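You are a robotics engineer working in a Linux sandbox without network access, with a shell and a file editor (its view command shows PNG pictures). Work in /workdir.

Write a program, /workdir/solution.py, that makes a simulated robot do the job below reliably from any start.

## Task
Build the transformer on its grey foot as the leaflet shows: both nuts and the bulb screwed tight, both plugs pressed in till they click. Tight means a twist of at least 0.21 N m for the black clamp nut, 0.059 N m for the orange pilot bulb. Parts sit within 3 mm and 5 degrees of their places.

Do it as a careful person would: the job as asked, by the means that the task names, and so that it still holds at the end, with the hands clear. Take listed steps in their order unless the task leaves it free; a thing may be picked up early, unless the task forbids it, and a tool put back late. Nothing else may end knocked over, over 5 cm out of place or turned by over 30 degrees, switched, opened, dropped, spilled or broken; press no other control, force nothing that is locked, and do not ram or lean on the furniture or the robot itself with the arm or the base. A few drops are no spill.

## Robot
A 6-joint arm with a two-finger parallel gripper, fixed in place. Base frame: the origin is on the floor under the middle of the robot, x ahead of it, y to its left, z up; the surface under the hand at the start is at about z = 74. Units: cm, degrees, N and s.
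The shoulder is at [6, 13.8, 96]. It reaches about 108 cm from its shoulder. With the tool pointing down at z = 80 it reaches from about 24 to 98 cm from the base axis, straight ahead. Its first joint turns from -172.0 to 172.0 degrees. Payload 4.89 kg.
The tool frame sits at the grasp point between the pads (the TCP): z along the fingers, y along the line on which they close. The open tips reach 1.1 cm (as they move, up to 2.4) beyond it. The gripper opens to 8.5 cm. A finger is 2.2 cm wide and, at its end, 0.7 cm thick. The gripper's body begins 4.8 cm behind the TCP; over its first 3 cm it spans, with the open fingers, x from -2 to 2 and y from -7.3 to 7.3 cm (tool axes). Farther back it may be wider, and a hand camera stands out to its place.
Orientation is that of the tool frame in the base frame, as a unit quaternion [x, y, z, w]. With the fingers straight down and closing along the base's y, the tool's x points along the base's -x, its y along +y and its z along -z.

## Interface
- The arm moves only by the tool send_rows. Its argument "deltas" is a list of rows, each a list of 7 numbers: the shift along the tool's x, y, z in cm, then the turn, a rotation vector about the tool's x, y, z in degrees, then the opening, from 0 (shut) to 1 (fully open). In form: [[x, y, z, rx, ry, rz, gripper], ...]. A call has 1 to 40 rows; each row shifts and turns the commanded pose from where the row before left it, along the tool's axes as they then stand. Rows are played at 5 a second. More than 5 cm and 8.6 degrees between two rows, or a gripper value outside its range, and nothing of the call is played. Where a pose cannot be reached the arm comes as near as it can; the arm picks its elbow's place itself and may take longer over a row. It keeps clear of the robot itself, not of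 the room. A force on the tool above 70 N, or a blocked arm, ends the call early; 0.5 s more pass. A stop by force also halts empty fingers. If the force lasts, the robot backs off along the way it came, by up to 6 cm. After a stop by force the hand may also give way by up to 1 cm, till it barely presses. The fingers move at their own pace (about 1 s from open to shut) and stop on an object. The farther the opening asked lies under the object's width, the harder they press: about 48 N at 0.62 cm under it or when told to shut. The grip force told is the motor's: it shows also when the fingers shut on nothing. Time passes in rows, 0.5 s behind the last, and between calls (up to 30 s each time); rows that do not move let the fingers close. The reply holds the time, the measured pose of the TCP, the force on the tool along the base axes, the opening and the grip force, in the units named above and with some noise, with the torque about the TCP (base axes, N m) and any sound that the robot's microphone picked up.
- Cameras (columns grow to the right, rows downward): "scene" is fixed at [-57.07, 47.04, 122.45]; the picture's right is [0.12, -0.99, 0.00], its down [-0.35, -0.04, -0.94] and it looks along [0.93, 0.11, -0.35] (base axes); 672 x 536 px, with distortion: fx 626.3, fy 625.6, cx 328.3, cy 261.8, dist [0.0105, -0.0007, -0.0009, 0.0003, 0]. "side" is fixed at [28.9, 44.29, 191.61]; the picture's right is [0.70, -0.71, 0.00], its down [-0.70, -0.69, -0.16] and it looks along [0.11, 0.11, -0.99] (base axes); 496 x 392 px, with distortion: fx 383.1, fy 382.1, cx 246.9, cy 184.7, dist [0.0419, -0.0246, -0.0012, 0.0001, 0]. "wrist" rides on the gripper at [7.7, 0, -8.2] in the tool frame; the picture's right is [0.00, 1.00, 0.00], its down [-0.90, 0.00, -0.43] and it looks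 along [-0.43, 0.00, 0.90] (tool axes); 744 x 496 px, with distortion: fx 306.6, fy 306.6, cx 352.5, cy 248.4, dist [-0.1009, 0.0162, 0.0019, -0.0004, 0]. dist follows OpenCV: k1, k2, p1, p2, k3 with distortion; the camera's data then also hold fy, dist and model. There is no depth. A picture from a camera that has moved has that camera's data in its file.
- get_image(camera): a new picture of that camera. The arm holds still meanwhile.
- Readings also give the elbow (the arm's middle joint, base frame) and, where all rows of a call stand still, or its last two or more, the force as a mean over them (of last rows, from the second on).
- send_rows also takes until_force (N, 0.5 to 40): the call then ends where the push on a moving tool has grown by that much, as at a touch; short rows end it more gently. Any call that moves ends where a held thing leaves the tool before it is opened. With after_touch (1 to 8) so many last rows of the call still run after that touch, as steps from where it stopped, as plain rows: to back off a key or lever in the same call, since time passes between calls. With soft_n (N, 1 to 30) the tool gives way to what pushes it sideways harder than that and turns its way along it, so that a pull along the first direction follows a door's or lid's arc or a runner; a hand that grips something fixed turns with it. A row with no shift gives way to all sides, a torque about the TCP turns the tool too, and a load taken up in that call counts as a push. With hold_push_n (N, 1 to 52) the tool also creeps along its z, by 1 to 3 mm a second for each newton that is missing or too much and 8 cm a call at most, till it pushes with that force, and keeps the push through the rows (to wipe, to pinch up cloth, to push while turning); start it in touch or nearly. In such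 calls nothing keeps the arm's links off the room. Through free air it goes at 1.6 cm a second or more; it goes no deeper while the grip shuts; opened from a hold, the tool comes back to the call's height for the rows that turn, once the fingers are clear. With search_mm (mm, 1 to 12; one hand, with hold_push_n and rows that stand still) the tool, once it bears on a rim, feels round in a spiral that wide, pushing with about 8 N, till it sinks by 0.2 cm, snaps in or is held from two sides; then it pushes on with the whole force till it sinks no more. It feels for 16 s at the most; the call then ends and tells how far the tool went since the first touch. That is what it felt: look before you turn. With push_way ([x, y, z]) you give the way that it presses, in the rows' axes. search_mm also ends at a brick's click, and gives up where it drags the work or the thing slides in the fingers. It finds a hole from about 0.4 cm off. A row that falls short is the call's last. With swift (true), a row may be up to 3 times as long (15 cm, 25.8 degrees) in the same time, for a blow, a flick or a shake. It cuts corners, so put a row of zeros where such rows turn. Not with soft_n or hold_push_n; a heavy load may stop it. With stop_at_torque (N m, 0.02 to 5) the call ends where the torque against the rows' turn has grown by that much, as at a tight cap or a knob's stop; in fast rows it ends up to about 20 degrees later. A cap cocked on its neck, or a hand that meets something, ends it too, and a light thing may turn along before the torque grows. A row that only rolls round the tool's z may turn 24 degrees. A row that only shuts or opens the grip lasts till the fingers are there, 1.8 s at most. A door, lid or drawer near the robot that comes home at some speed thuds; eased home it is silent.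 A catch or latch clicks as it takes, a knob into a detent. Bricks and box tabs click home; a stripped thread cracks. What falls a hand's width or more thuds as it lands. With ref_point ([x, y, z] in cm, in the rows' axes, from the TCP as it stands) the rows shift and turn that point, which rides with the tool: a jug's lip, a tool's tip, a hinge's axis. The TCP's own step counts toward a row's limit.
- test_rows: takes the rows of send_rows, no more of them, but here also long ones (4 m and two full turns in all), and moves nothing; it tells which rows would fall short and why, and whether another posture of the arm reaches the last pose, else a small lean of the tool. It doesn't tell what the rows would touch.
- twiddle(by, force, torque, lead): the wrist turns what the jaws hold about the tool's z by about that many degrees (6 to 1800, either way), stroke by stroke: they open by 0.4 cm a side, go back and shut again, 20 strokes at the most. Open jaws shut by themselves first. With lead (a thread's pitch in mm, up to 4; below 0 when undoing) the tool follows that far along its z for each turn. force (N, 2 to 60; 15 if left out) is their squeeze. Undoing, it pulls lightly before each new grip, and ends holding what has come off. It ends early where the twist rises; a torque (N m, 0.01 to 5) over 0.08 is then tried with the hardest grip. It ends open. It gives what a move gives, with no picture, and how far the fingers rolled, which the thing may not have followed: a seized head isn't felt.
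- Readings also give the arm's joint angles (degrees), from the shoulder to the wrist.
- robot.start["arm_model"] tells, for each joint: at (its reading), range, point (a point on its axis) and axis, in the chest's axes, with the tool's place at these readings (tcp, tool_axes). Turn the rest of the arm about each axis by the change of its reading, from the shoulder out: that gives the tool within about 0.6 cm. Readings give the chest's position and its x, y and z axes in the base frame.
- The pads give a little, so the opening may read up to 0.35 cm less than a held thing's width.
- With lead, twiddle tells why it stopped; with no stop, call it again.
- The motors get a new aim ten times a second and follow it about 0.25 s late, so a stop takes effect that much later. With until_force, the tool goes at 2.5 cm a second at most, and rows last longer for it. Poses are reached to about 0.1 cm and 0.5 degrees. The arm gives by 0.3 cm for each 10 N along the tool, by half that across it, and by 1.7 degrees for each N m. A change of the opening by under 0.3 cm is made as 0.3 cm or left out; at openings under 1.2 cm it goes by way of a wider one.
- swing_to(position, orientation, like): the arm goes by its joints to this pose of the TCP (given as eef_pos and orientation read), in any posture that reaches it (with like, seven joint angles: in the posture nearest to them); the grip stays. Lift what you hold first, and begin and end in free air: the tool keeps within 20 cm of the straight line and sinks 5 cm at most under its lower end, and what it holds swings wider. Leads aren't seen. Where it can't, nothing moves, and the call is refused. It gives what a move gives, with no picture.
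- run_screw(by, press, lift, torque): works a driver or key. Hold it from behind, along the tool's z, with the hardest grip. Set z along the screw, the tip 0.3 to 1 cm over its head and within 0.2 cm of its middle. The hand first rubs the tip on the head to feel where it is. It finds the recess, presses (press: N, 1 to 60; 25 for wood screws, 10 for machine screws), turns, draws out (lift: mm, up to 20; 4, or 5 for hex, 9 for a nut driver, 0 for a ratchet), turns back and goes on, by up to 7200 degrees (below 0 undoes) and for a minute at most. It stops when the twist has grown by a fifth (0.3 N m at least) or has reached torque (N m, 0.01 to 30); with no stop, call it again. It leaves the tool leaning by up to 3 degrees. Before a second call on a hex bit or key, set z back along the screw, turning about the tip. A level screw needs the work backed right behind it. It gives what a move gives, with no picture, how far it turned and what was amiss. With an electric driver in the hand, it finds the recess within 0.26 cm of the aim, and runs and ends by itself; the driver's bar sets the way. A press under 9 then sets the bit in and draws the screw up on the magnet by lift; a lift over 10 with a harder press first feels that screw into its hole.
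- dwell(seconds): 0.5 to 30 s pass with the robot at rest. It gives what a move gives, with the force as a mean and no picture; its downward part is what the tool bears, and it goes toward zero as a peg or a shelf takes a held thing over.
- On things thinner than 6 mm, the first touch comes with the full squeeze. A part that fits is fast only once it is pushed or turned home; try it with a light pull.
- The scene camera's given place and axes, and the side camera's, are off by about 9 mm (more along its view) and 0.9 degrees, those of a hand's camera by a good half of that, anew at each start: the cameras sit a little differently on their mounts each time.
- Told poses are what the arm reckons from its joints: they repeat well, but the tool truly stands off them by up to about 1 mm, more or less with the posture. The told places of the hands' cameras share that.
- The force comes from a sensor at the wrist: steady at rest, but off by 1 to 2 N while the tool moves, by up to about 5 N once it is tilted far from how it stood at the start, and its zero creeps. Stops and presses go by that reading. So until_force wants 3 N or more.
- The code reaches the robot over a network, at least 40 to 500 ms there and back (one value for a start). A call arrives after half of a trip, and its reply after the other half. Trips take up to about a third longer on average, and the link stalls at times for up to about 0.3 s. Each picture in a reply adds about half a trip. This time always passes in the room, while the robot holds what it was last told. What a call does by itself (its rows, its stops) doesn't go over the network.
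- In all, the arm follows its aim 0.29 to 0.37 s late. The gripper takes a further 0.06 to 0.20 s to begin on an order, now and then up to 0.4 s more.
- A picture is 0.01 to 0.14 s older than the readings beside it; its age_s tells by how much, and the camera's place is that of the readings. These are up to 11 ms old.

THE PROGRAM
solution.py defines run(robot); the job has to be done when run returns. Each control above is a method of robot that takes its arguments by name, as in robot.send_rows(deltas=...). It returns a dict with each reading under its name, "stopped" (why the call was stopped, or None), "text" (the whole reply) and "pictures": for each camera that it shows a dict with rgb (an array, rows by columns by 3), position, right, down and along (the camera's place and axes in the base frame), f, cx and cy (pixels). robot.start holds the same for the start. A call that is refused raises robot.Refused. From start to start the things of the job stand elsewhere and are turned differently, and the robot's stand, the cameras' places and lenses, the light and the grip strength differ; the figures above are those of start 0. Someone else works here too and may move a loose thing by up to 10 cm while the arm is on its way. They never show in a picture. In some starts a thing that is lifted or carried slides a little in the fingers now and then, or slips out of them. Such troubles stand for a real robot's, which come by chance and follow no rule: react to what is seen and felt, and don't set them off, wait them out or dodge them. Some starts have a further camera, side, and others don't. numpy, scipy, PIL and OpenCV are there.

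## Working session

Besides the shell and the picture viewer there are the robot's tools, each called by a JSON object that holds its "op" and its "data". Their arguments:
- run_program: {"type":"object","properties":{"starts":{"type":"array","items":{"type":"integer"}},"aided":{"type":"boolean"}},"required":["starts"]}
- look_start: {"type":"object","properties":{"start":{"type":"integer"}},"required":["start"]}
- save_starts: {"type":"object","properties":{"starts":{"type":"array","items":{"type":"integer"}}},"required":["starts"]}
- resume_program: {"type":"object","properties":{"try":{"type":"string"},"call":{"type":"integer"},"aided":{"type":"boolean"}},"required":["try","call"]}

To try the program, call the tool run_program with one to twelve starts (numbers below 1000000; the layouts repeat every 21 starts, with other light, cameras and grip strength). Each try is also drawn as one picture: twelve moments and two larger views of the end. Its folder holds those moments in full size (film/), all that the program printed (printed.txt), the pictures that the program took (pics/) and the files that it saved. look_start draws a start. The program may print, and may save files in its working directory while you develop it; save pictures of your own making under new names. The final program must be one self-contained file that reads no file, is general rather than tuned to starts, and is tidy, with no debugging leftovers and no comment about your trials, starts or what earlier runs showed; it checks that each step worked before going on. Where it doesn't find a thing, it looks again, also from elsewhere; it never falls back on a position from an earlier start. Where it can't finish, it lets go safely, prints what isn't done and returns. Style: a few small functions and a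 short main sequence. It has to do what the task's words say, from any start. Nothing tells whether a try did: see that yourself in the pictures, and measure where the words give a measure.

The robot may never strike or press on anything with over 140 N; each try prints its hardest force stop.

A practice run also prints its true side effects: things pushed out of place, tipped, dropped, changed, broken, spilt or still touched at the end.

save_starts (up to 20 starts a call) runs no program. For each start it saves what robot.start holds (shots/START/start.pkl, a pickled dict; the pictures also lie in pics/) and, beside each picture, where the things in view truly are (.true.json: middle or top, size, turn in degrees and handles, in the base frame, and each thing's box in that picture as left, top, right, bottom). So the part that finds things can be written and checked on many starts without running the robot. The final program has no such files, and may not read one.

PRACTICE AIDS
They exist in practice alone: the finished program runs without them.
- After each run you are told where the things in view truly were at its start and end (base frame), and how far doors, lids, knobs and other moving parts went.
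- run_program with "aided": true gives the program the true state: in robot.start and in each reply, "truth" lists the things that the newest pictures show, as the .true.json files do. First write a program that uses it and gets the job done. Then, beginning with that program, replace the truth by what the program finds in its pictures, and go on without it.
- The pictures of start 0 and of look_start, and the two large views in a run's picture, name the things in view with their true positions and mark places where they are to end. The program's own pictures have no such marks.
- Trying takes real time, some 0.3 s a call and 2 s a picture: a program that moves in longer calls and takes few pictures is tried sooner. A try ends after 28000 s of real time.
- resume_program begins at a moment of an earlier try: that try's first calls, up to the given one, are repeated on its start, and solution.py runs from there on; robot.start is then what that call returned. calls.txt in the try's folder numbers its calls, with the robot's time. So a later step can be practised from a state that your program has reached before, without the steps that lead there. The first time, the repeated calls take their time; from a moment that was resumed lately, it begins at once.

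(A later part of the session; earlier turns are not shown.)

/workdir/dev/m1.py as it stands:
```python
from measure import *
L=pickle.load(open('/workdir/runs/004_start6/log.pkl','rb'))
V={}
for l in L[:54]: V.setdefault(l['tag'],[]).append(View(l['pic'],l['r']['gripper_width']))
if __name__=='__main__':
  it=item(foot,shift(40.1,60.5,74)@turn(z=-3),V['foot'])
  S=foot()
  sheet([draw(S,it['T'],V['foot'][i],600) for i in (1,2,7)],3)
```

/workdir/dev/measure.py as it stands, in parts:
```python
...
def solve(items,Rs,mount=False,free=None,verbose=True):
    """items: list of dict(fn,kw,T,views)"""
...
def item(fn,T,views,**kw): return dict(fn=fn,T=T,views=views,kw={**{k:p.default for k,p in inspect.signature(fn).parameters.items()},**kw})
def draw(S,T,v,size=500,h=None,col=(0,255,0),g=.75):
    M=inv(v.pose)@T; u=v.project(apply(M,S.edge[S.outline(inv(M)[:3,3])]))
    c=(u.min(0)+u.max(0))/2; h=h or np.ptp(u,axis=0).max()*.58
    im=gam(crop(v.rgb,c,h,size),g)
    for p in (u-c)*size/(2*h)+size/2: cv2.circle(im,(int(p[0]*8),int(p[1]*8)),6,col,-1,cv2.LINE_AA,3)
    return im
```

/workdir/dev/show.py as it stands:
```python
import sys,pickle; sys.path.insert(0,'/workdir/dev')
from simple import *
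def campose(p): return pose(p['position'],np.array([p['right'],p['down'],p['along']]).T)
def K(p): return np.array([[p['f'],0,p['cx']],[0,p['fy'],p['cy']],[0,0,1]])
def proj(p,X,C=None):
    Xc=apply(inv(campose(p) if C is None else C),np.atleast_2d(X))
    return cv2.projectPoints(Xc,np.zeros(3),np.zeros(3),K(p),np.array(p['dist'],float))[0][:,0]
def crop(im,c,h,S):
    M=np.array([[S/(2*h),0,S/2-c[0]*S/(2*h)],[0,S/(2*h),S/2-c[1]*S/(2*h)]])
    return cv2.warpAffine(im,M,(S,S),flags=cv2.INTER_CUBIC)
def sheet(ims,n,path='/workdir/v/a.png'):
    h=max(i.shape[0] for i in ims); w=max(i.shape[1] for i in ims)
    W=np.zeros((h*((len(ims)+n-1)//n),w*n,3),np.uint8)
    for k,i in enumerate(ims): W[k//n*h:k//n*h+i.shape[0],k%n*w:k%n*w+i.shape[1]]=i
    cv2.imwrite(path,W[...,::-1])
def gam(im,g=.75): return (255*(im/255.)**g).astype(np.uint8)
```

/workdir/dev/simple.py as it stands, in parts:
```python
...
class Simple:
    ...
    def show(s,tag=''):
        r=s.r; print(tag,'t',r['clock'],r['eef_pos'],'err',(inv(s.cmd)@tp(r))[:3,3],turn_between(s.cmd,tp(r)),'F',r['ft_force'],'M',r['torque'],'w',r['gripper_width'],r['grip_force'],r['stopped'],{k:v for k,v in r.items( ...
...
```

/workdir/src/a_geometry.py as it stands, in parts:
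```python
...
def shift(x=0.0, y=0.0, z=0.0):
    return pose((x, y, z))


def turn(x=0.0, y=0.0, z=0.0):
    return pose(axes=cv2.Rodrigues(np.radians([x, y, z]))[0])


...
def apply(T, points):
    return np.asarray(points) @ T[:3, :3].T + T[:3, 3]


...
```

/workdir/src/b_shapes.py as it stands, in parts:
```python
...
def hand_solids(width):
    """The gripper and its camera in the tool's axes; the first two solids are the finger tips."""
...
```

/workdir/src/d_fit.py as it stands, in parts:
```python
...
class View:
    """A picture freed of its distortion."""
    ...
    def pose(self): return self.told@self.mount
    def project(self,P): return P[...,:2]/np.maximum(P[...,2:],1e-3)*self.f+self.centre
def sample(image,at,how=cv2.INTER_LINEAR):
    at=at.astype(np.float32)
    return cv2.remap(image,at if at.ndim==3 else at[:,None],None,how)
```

View /workdir/v/a.png

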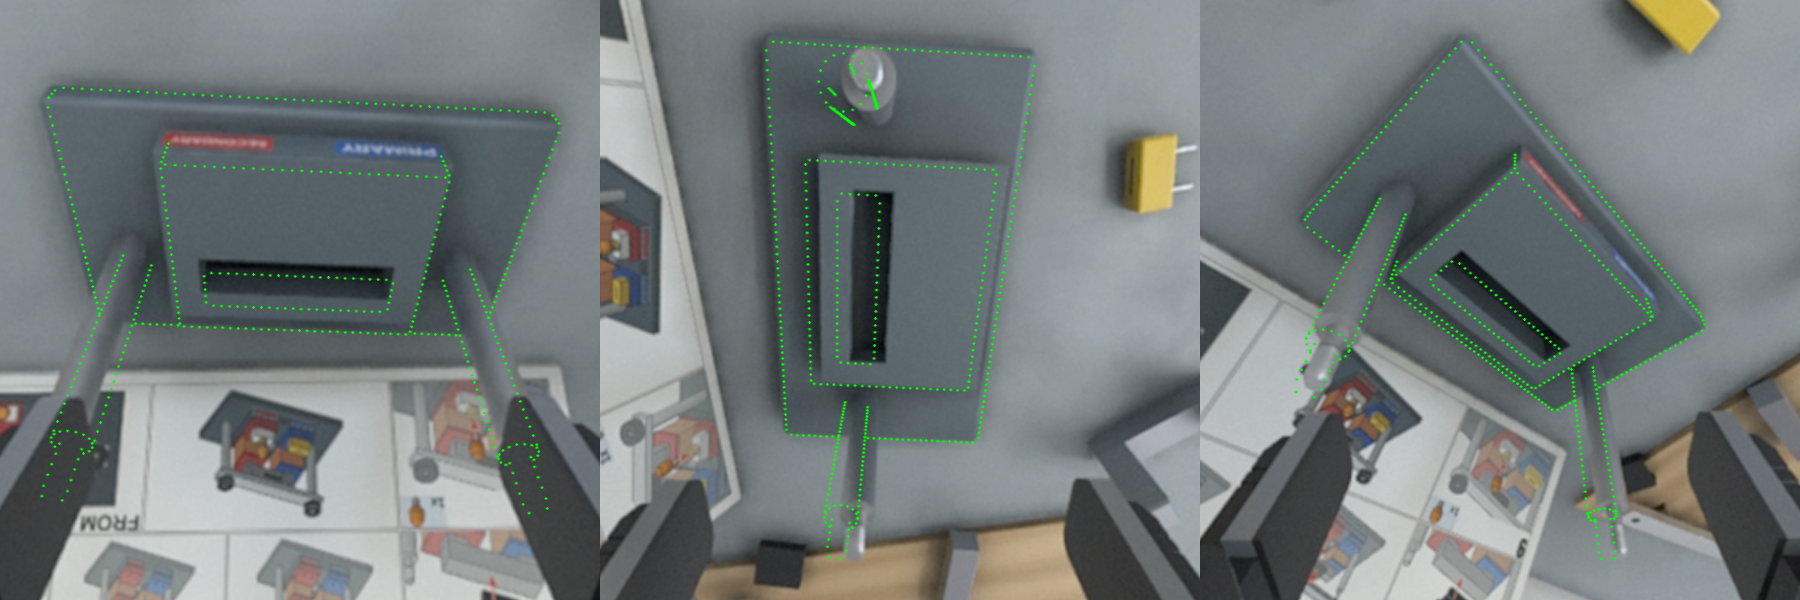

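```bash
cd /workdir/dev; cat > m2.py <<'E'
from m1 import *
F=item(foot,shift(40.1,60.5,74)@turn(z=-3),V['foot'],cy=1.25,b0=-5.3,b1=3.75)
solve([F],[8,6,4],mount=True)
F['free']='ph bx b0 b1 bh sx sy cy px pr pz sr sz X Y'.split()
solve([F],[4,3,3,2,2,1.5],mount=True)
m=V['foot'][0].mount
for k in V:
    for v in V[k]: v.mount=m
I=[item(core,shift(29.6,42.4,74)@turn(z=-54),V['core']),
 item(coil,shift(54.3,32.2,74)@turn(z=-29)@shift(0,1.9,0),V['red']),
 item(yoke,shift(15.8,55.4,75.9)@turn(z=-6),V['yoke']),
 item(bar,shift(4.3,71.1,76.2)@turn(z=10),V['bar']),
 item(nut,shift(68.8,58.7,75.7)@turn(z=-39+15),V['nut']),
 item(saddle,shift(17.2,69.1,75.2)@turn(z=80)@turn(x=-20)@shift(0,0,-.7),V['saddle']),
 item(yellow,shift(45.3,45.9,74.9)@turn(z=-171)@turn(x=90)@shift(0,0,-.2),V['yellow']),
 item(white,shift(70.4,50.3,75.8)@turn(z=98)@turn(x=90)@shift(0,0,-.7),V['white']),
 item(bulb,shift(56.8,55,74.9)@turn(z=153)@turn(y=90)@shift(0,0,-1.8),V['bulb'])]
pickle.dump((F['T'],F['kw'],m),open('m2.pkl','wb'))
sheet([draw(F['S'],F['T'],V['foot'][1],360)]+[draw(it['fn'](**it['kw']),it['T'],it['views'][0],360) for it in I],5)
E
time python3 m2.py
```

```text
foot res 0.71 [40.1  60.38 74.2 ] [-3.03  0.01  0.87] {}
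mount [-0.02 -0.17  0.22] [-0.68  0.3   0.02]
foot res 0.24 [40.11 60.48 74.27] [-3.06  0.01  0.  ] {'ph': 1.528, 'bx': 6.02, 'b0': -5.446, 'b1': 3.614, 'bh': 3.622, 'sx': 4.531, 'sy': 1.001, 'cy': 0.993, 'px': 8.237, 'pr': 0.805, 'pz': 12.097, 'sr': 0.4, 'sz': 14.525, 'X': 11.0, 'Y': 6.454}
mount [-0.01 -0.08  0.17] [-0.57  0.27  0.04]
real	0m12.649s
user	0m23.513s
sys	0m0.571s
```

View /workdir/v/a.png

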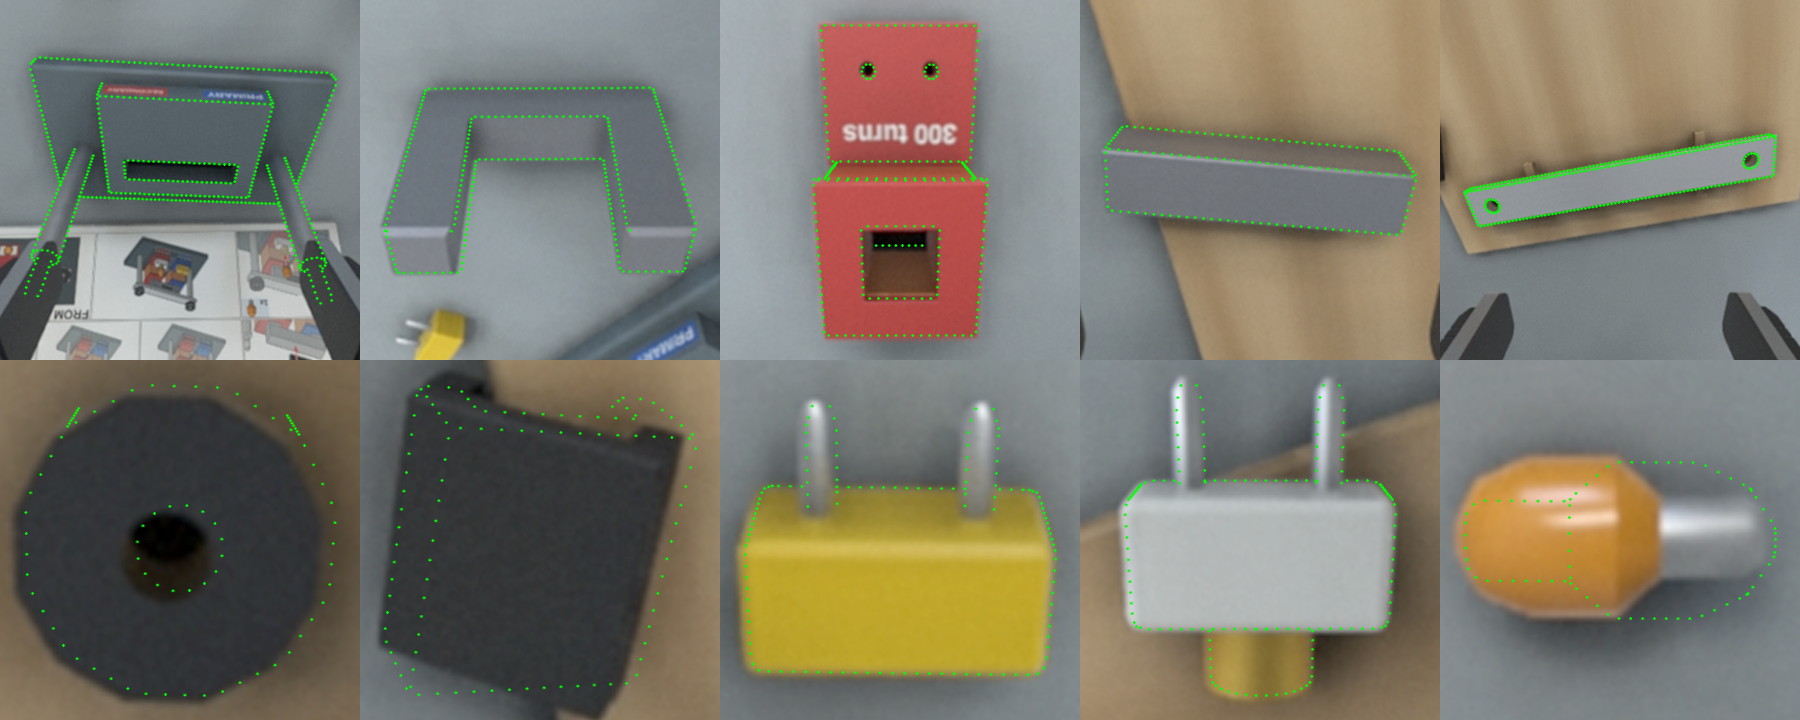

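```bash
cd /workdir/dev; export OMP_NUM_THREADS=1 OPENBLAS_NUM_THREADS=1; cat > m3.py <<'E'
from m1 import *
T,kw,m=pickle.load(open('m2.pkl','rb'))
for k in V:
    for v in V[k]: v.mount=m
F=item(foot,T,V['foot'],**kw)
I=[F,item(core,shift(29.6,42.4,74.2)@turn(z=-54),V['core']),
 item(coil,shift(54.3,32.2,74.2)@turn(z=-29)@shift(0,1.9,0),V['red']),
 item(yoke,shift(15.8,55.4,76.1)@turn(z=-6),V['yoke']),
 item(bar,shift(4.3,71.1,76.4)@turn(z=10),V['bar']),
 item(nut,shift(68.8,58.7,75.9)@turn(z=-39+15),V['nut']),
 item(saddle,shift(17.2,69.1,75.4)@turn(z=80)@turn(x=20)@shift(0,0,-.7),V['saddle']),
 item(yellow,shift(45.3,45.9,75.1)@turn(z=-171)@turn(x=90)@shift(0,0,-.2),V['yellow']),
 item(white,shift(70.4,50.3,76)@turn(z=98)@turn(x=90)@shift(0,0,-.7),V['white']),
 item(bulb,shift(56.8,55,75.1)@turn(z=153)@turn(y=-90)@shift(0,0,-1.8),V['bulb'])]
solve(I,[6,4,3],mount=True,verbose=False)
for it,f in zip(I,['ph bx b0 b1 bh sx sy cy px pr pz sr sz X Y','X Y H b xi c','F W h f H tx ty tz hx hy hr','X Y Z','X Y Z px r','R Z r','X Y H l yi','X Y H px pr pl','X Y H px pr pl R S r','r z1 R z2 z3 r4 z4 r5 z5']): it['free']=f.split()
solve(I,[3,2,2,1.5],mount=True)
pickle.dump(([(it['T'],it['kw']) for it in I],V['foot'][0].mount),open('m3.pkl','wb'))
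sheet([draw(it['fn'](**it['kw']),it['T'],it['views'][j],300) for it,j in [(I[k],j) for k,j in [(1,1),(2,3),(2,5),(5,1),(5,2),(6,0),(6,2),(7,1),(8,5),(8,7),(9,0),(9,1)]]],6)
E
time python3 m3.py
```

```text
foot res 0.25 [40.11 60.48 74.1 ] [-3.11 -0.01  0.01] {'ph': 1.498, 'bx': 5.939, 'b0': -5.379, 'b1': 3.564, 'bh': 3.57, 'sx': 4.47, 'sy': 0.987, 'cy': 0.977, 'px': 8.124, 'pr': 0.794, 'pz': 11.934, 'sr': 0.394, 'sz': 14.334, 'X': 10.859, 'Y': 6.369}
core res 0.23 [29.61 42.32 73.98] [-54.2   -0.    -0.05] {'X': 4.437, 'Y': 0.99, 'H': 7.696, 'b': 1.933, 'xi': 2.468, 'c': 0.219}
coil res 0.28 [55.22 33.9  73.99] [-28.55   0.05   0.06] {'F': 2.251, 'W': 2.14, 'h': 1.03, 'f': 0.429, 'H': 5.037, 'tx': 2.255, 'ty': 6.085, 'tz': 1.72, 'hx': 0.933, 'hy': 4.935, 'hr': 0.183}
yoke res 0.15 [15.87 55.38 75.66] [-5.62  0.12  0.85] {'X': 4.444, 'Y': 0.999, 'Z': 0.957}
bar res 0.14 [ 4.32 71.01 76.48] [9.98 0.05 0.49] {'X': 9.602, 'Y': 1.219, 'Z': 0.014, 'px': 8.129, 'r': 0.432}
nut res 0.34 [68.91 58.65 75.5 ] [-23.97  -0.46   1.62] {'R': 1.463, 'Z': 0.861, 'r': 0.404}
saddle res 0.19 [17.11 69.14 74.37] [80.31 -0.18 19.71] {'X': 1.782, 'Y': 1.588, 'H': 1.177, 'l': 0.718, 'yi': 1.077}
yellow res 0.30 [45.38 45.66 74.68] [-171.06   -0.72   90.32] {'X': 1.769, 'Y': 0.859, 'H': 1.797, 'px': 0.947, 'pr': 0.086, 'pl': 1.53}
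white res 0.30 [69.73 50.19 75.71] [97.63 -0.07 90.81] {'X': 1.767, 'Y': 0.854, 'H': 1.768, 'px': 0.931, 'pr': 0.191, 'pl': 1.455, 'R': 0.791, 'S': 2.752, 'r': 0.49}
bulb res 0.19 [55.38 55.75 74.66] [137.75 -87.03  13.98] {'r': 0.41, 'z1': 1.189, 'R': 0.903, 'z2': 1.64, 'z3': 2.62, 'r4': 0.648, 'z4': 3.218, 'r5': 0.236, 'z5': 3.444}
mount [ 0.02 -0.23  0.69] [-0.55  0.2   0.06]
real	0m16.393s
user	0m16.074s
sys	0m0.544s
```

View /workdir/v/a.png

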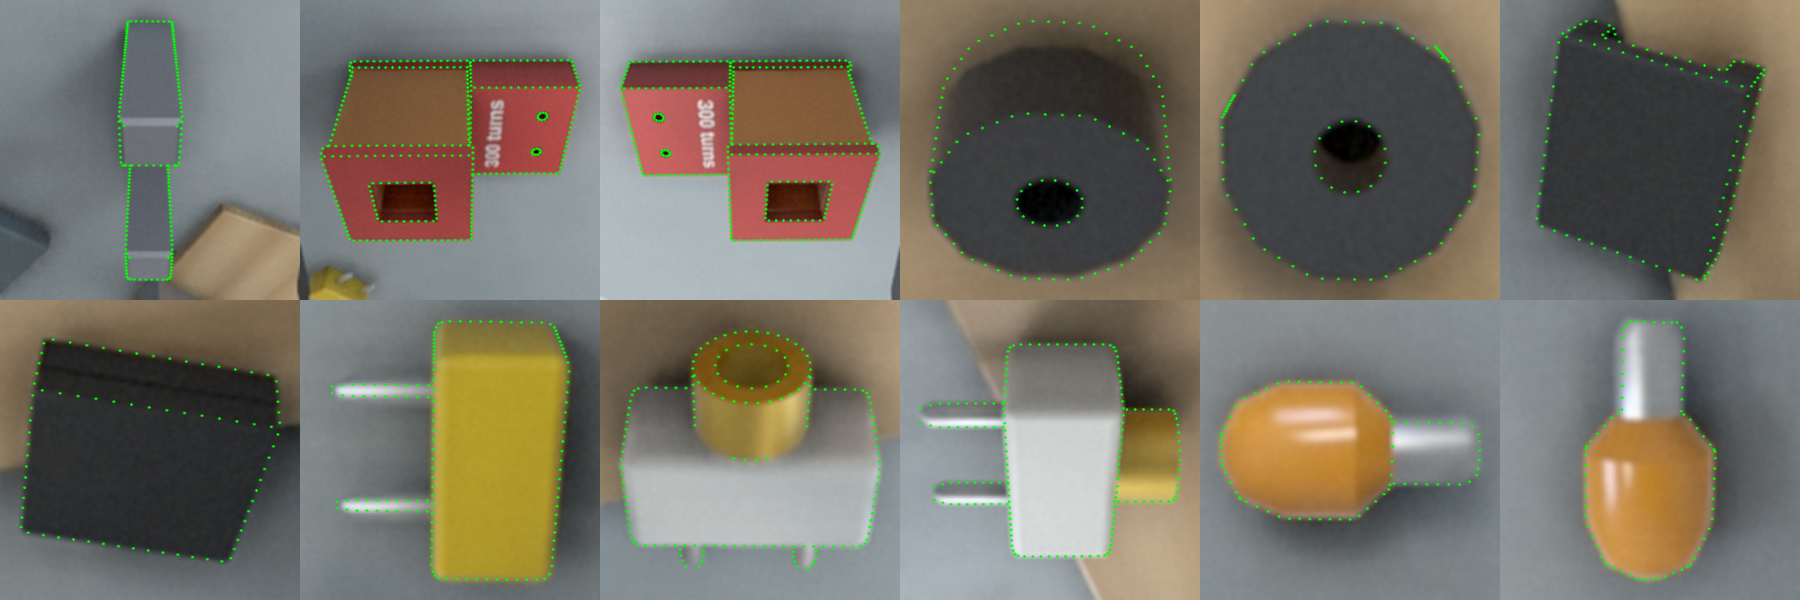

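```bash
cd /workdir/dev; export OMP_NUM_THREADS=1 OPENBLAS_NUM_THREADS=1; cat > m4.py <<'E'
from m1 import *
R,m=pickle.load(open('m3.pkl','rb'))
for k in V:
    for v in V[k]: v.mount=m
fns=[foot,core,coil,yoke,bar,nut,saddle,yellow,white,bulb]; tags='foot core red yoke bar nut saddle yellow white bulb'.split()
fix=[dict(X=11,Y=6.5,sz=14.6),dict(X=4.5,Y=1,H=7.8),dict(F=2.3,H=5.2,tx=2.3,ty=6.1,tz=1.8,hy=5),dict(X=4.5,Y=1,Z=1),dict(X=9.7,Y=1.2,Z=.5),dict(Z=.65),dict(X=1.8,Y=1.6),dict(X=1.8,Y=.9,pl=1.4,H=1.8,pr=.19),dict(X=1.8,Y=.9,pl=1.4,H=1.8,pr=.19),dict()]
I=[item(f,T,V[t],**{**kw,**fx}) for f,(T,kw),t,fx in zip(fns,R,tags,fix)]
I[4]['T']=I[4]['T']@shift(z=-.5); I[5]['T']=I[5]['T']@shift(z=.2)
solve(I,[3,2,2],mount=True,verbose=False)
for it,f in zip(I,['ph bx b0 b1 bh sx sy cy px pr pz sr','b xi c','W h f tz ty hx hy hr','','px r','R Z r','H l yi','px','px R S r','r z1 R z2 z3 r4 z4 r5 z5']): it['free']=f.split()
solve(I,[2,2,1.5,1.5],mount=True)
m=V['foot'][0].mount
pickle.dump(([(it['T'],it['kw']) for it in I],m),open('m4.pkl','wb'))
ims=[]
for j in (0,3,4):
    v=V['grip'][j]; im=gam(v.rgb,.6).copy()
    for s in hand_solids(v.width)[:10]:
        P=apply(inv(MOUNT@m),s); P=P[P[:,2]>.5]
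        if len(P)>2: cv2.polylines(im,[cv2.convexHull((v.project(P)*8).astype(np.int32))],True,(0,255,0),1,cv2.LINE_AA,3)
    ims.append(im[230:520,90:690])
L5=pickle.load(open('/workdir/runs/005_start6/log.pkl','rb'))
for l in L5[:3]:
    v=View(l['pic']); im=cv2.resize(gam(v.rgb,.7),None,fx=2,fy=2)
    for s in hand_solids(l['r']['gripper_width']):
        cv2.polylines(im,[cv2.convexHull((v.project(apply(inv(v.told)@tp(l['r']),s))*16).astype(np.int32))],True,(0,255,0),1,cv2.LINE_AA,3)
    c=(v.project(apply(inv(v.told)@tp(l['r']),[0,0,-8]))*2).astype(int); ims.append(im[max(c[1]-220,0):c[1]+260,c[0]-300:c[0]+300])
sheet(ims,3)
E
time python3 m4.py
```

```text
foot res 0.27 [40.11 60.48 74.36] [-3.12  0.   -0.08] {'ph': 1.42, 'bx': 6.016, 'b0': -5.445, 'b1': 3.613, 'bh': 3.561, 'sx': 4.527, 'sy': 0.998, 'cy': 0.988, 'px': 8.225, 'pr': 0.804, 'pz': 12.046, 'sr': 0.398}
core res 0.25 [29.61 42.31 74.2 ] [-54.24  -0.02  -0.1 ] {'b': 1.957, 'xi': 2.511, 'c': 0.191}
coil res 0.29 [55.23 33.93 74.14] [-28.55   0.07  -0.02] {'W': 2.191, 'h': 1.049, 'f': 0.442, 'tz': 1.791, 'ty': 6.21, 'hx': 0.953, 'hy': 5.034, 'hr': 0.187}
yoke res 0.19 [15.87 55.39 76.07] [-5.68 -0.09  1.39] {}
bar res 0.36 [ 4.31 71.02 76.41] [10.01  0.08  1.56] {'px': 8.206, 'r': 0.433}
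nut res 0.36 [68.91 58.64 76.03] [-23.35  -0.54   0.99] {'R': 1.5, 'Z': 0.623, 'r': 0.413}
saddle res 0.18 [17.11 69.14 74.8 ] [80.31 -0.13 19.78] {'H': 1.195, 'l': 0.733, 'yi': 1.089}
yellow res 0.35 [45.4  45.67 75.07] [-170.64    0.65   89.58] {'px': 0.954}
white res 0.36 [69.72 50.18 75.98] [97.7  -0.11 90.79] {'px': 0.956, 'R': 0.812, 'S': 2.816, 'r': 0.503}
bulb res 0.19 [55.34 55.76 74.99] [120.33 -87.53  31.46] {'r': 0.416, 'z1': 1.213, 'R': 0.923, 'z2': 1.684, 'z3': 2.685, 'r4': 0.667, 'z4': 3.29, 'r5': 0.267, 'z5': 3.52}
mount [ 0.02 -0.01  0.16] [-0.45  0.21  0.08]
real	0m12.581s
user	0m12.204s
sys	0m0.627s
```

View /workdir/v/a.png

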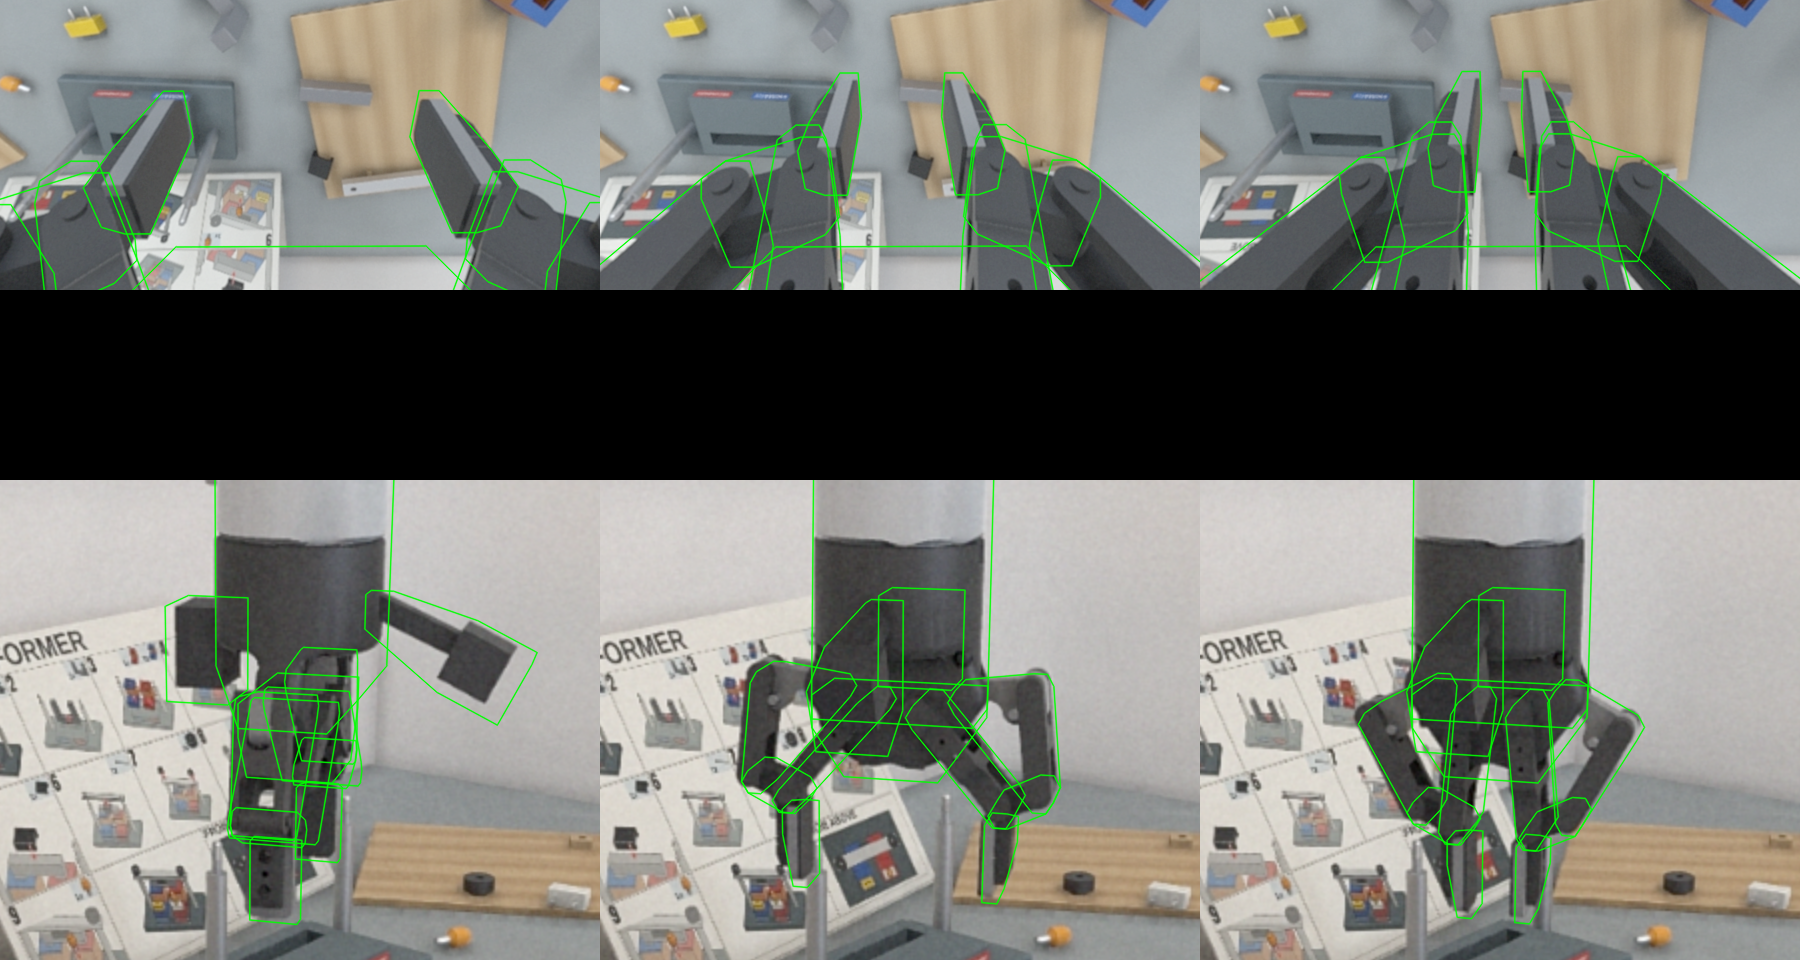

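```bash
cd /workdir/dev
cat > m5.py <<'E'
from m1 import *
R,m=pickle.load(open('m4.pkl','rb'))
def hit(v,u,z):
    d=v.pose[:3,:3]@np.r_[(np.array(u)-v.centre)/v.f,1]; return v.pose[:3,3]+d*(z-v.pose[2,3])/d[2]
def ortho(v,T,ext,res):
    x0,x1,y0,y1=ext; X,Y=np.meshgrid(np.arange(x0,x1,res),np.arange(y1,y0,-res)); P=apply(inv(v.pose)@T,np.dstack([X,Y,0*X]))
    u=v.project(P); return sample(v.rgb,u)*(P[...,2:]>1)
if __name__=='__main__':
  ims=[]
  LT=shift(60.4,71.6,74)@turn(z=-44)
  def line(im,v,P,c): 
    u=v.project(apply(inv(v.pose)@LT,P)); cv2.polylines(im,[(u*8).astype(np.int32)],False,c,1,cv2.LINE_AA,3)
  for s,c in ((0,'scene'),(42,'side'),(21,'side'),(0,'side'),(42,'scene'),(21,'scene')):
    v=View(pickle.load(open(f'/workdir/shots/{s}/start.pkl','rb'))['pictures'][c]); im=gam(v.rgb).copy()
    line(im,v,[(-21,-9.65,0),(21,-9.65,0),(21,4.4,26.5),(-21,4.4,26.5),(-21,-9.65,0),(-21,9.65,0),(21,9.65,0)],(0,255,0))
    line(im,v,[(-70,14,0),(70,14,0),(70,-60,0)],(255,0,0))
    line(im,v,[(-60,-11,62),(60,-11,62)],(255,255,0))
    ims.append(im[:440,60:660] if c=='scene' else im)
  sheet(ims,3)
E
python3 m5.py
```

```text
(no output)
```

View /workdir/v/a.png

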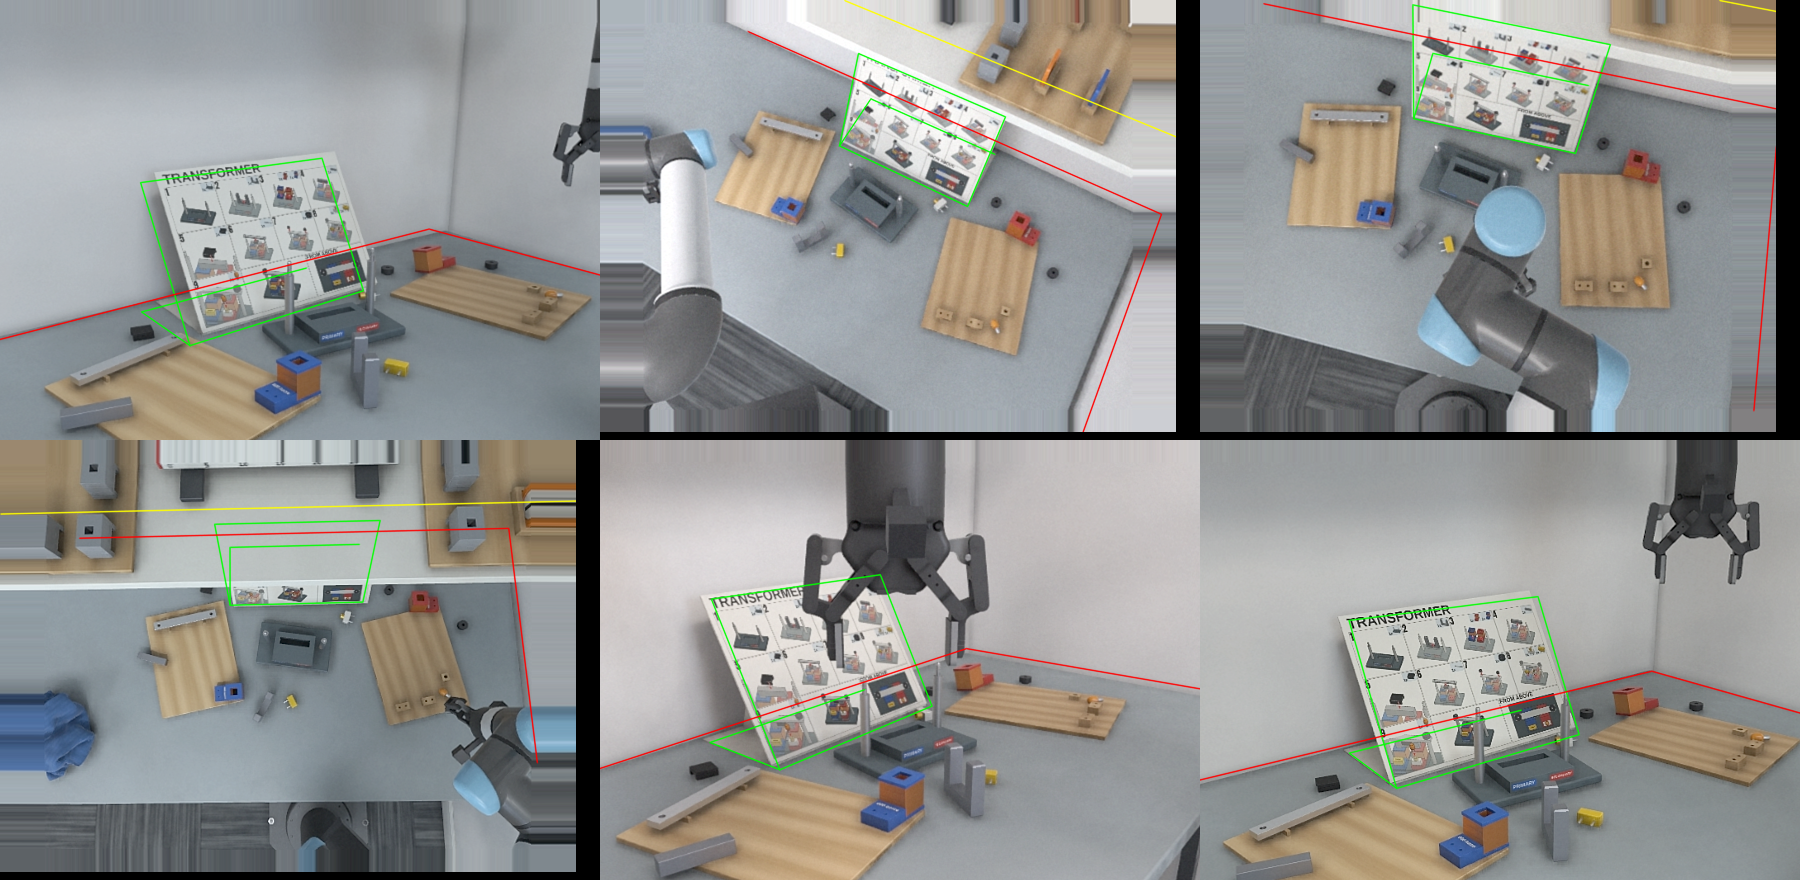

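```bash
cd /workdir/dev; cat > m6.py <<'E'
from m5 import *
ims=[]
for s,c,LT in ((0,'side',(60.4,71.6,-44)),(42,'side',(60.4,71.6,-44)),(17,'side',(38,83.1,0)),(59,'side',(38,83.1,0)),(1,'side',(88.1,-8,-90)),(13,'side',(73.3,65.6,-45)),(18,'side',(93.1,7,-90)),(9,'side',(87.5,-7,-90)),(19,'scene',(70,-67,-135))):
    LT=shift(LT[0],LT[1],74)@turn(z=LT[2])
    def line(im,v,P,c): 
        u=v.project(apply(inv(v.pose)@LT,P)); cv2.polylines(im,[(u*8).astype(np.int32)],False,c,1,cv2.LINE_AA,3)
    v=View(pickle.load(open(f'/workdir/shots/{s}/start.pkl','rb'))['pictures'][c]); im=gam(v.rgb).copy()
    line(im,v,[(-21,-9.65,0),(21,-9.65,0),(21,4.4,26.5),(-21,4.4,26.5),(-21,-9.65,0)],(0,255,0))
    line(im,v,[(-50,14,0),(70,14,0),(70,-60,0)],(255,0,0))
    line(im,v,[(-30,-24,64),(40,-24,64)],(255,0,255))
    ims.append(im[:330,60:636] if c=='scene' else im[:330])
sheet(ims,3)
E
python3 m6.py
```

```text
(no output)
```

View /workdir/v/a.png

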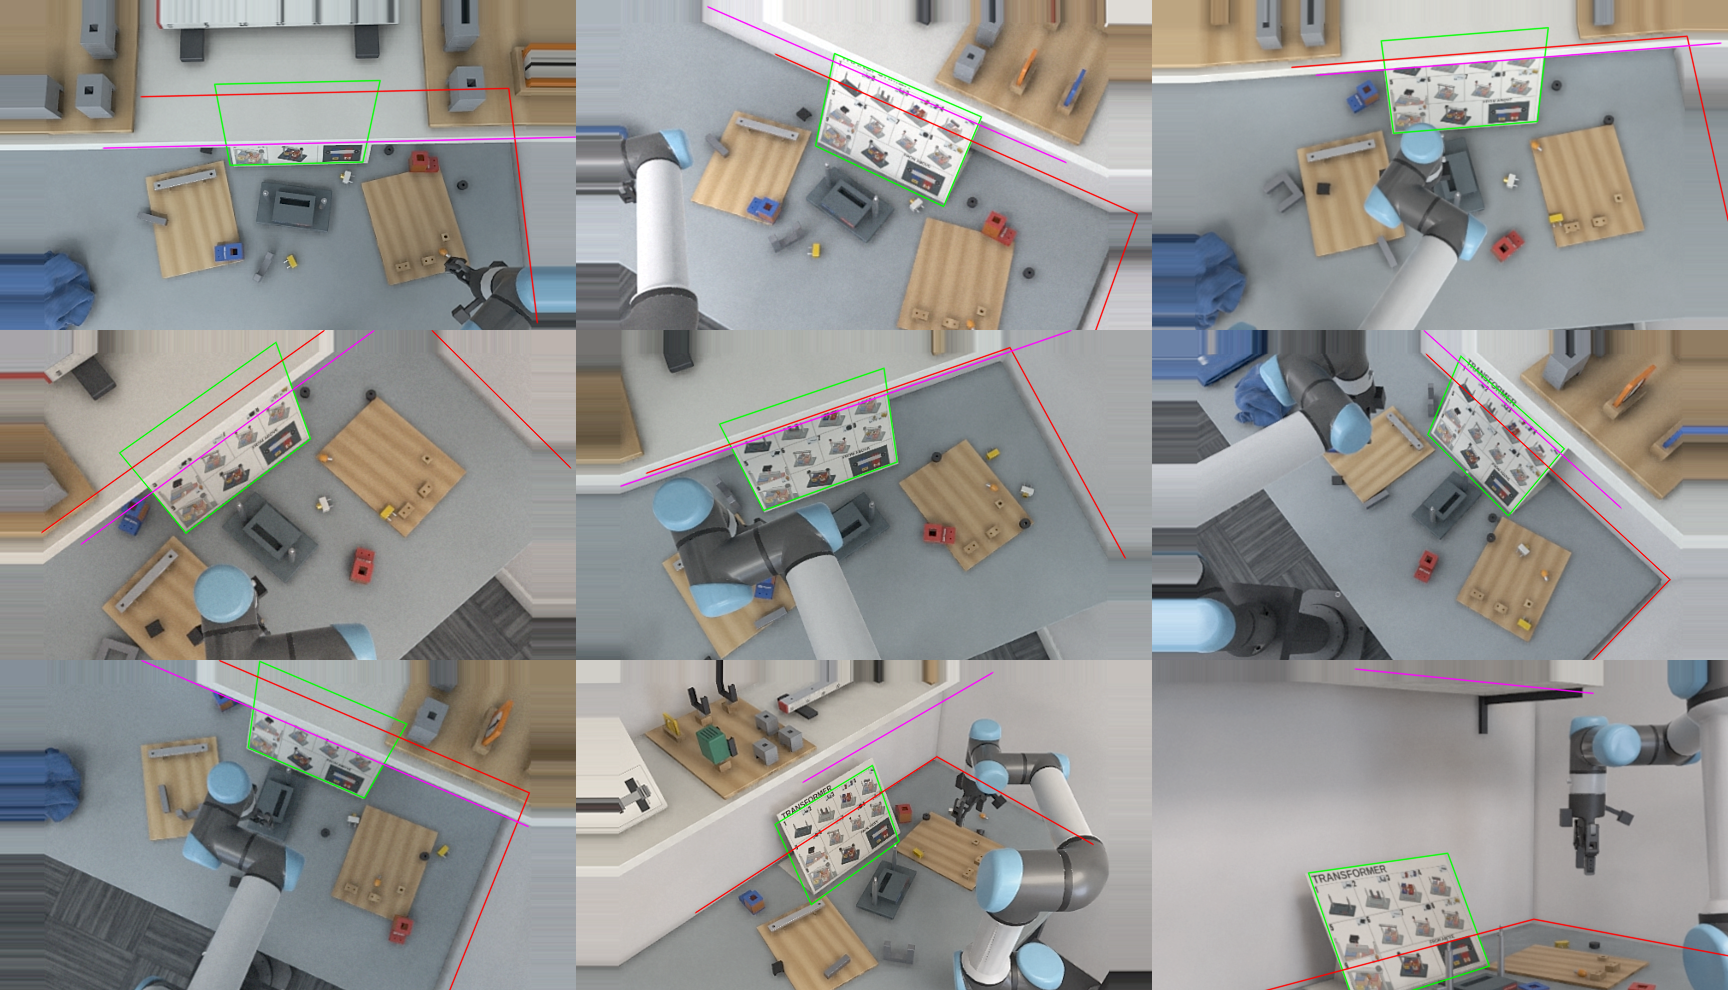

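```bash
cd /workdir/dev; cat > m7.py <<'E'
from m5 import *
ims=[]
def grid(im,ext,res):
    im=gam(im).copy()
    for x in range(-15,16,5): cv2.line(im,(int((x-ext[0])/res),0),(int((x-ext[0])/res),2000),(0,255,0) if x else (255,0,0),1)
    for y in range(-15,16,5): cv2.line(im,(0,int((ext[3]-y)/res)),(2000,int((ext[3]-y)/res)),(0,255,0) if y else (255,0,0),1)
    return im
ext=(-14,14,-17.5,17.5); res=.065
for s,T in ((0,(64.4,27.1,-32)),(8,(59.2,-43.8,-75)),(19,(30.1,-72.6,-127))):
    v=View(pickle.load(open(f'/workdir/shots/{s}/start.pkl','rb'))['pictures']['wrist'])
    ims.append(grid(ortho(v,shift(T[0],T[1],76.5)@turn(z=T[2]),ext,res),ext,res))
v=V['bar'][0]; v.mount=m
ims.append(grid(ortho(v,shift(6.3,59.2,75.9)@turn(z=10),ext,res),ext,res))
sheet(ims,4)
E
python3 m7.py
```

```text
(no output)
```

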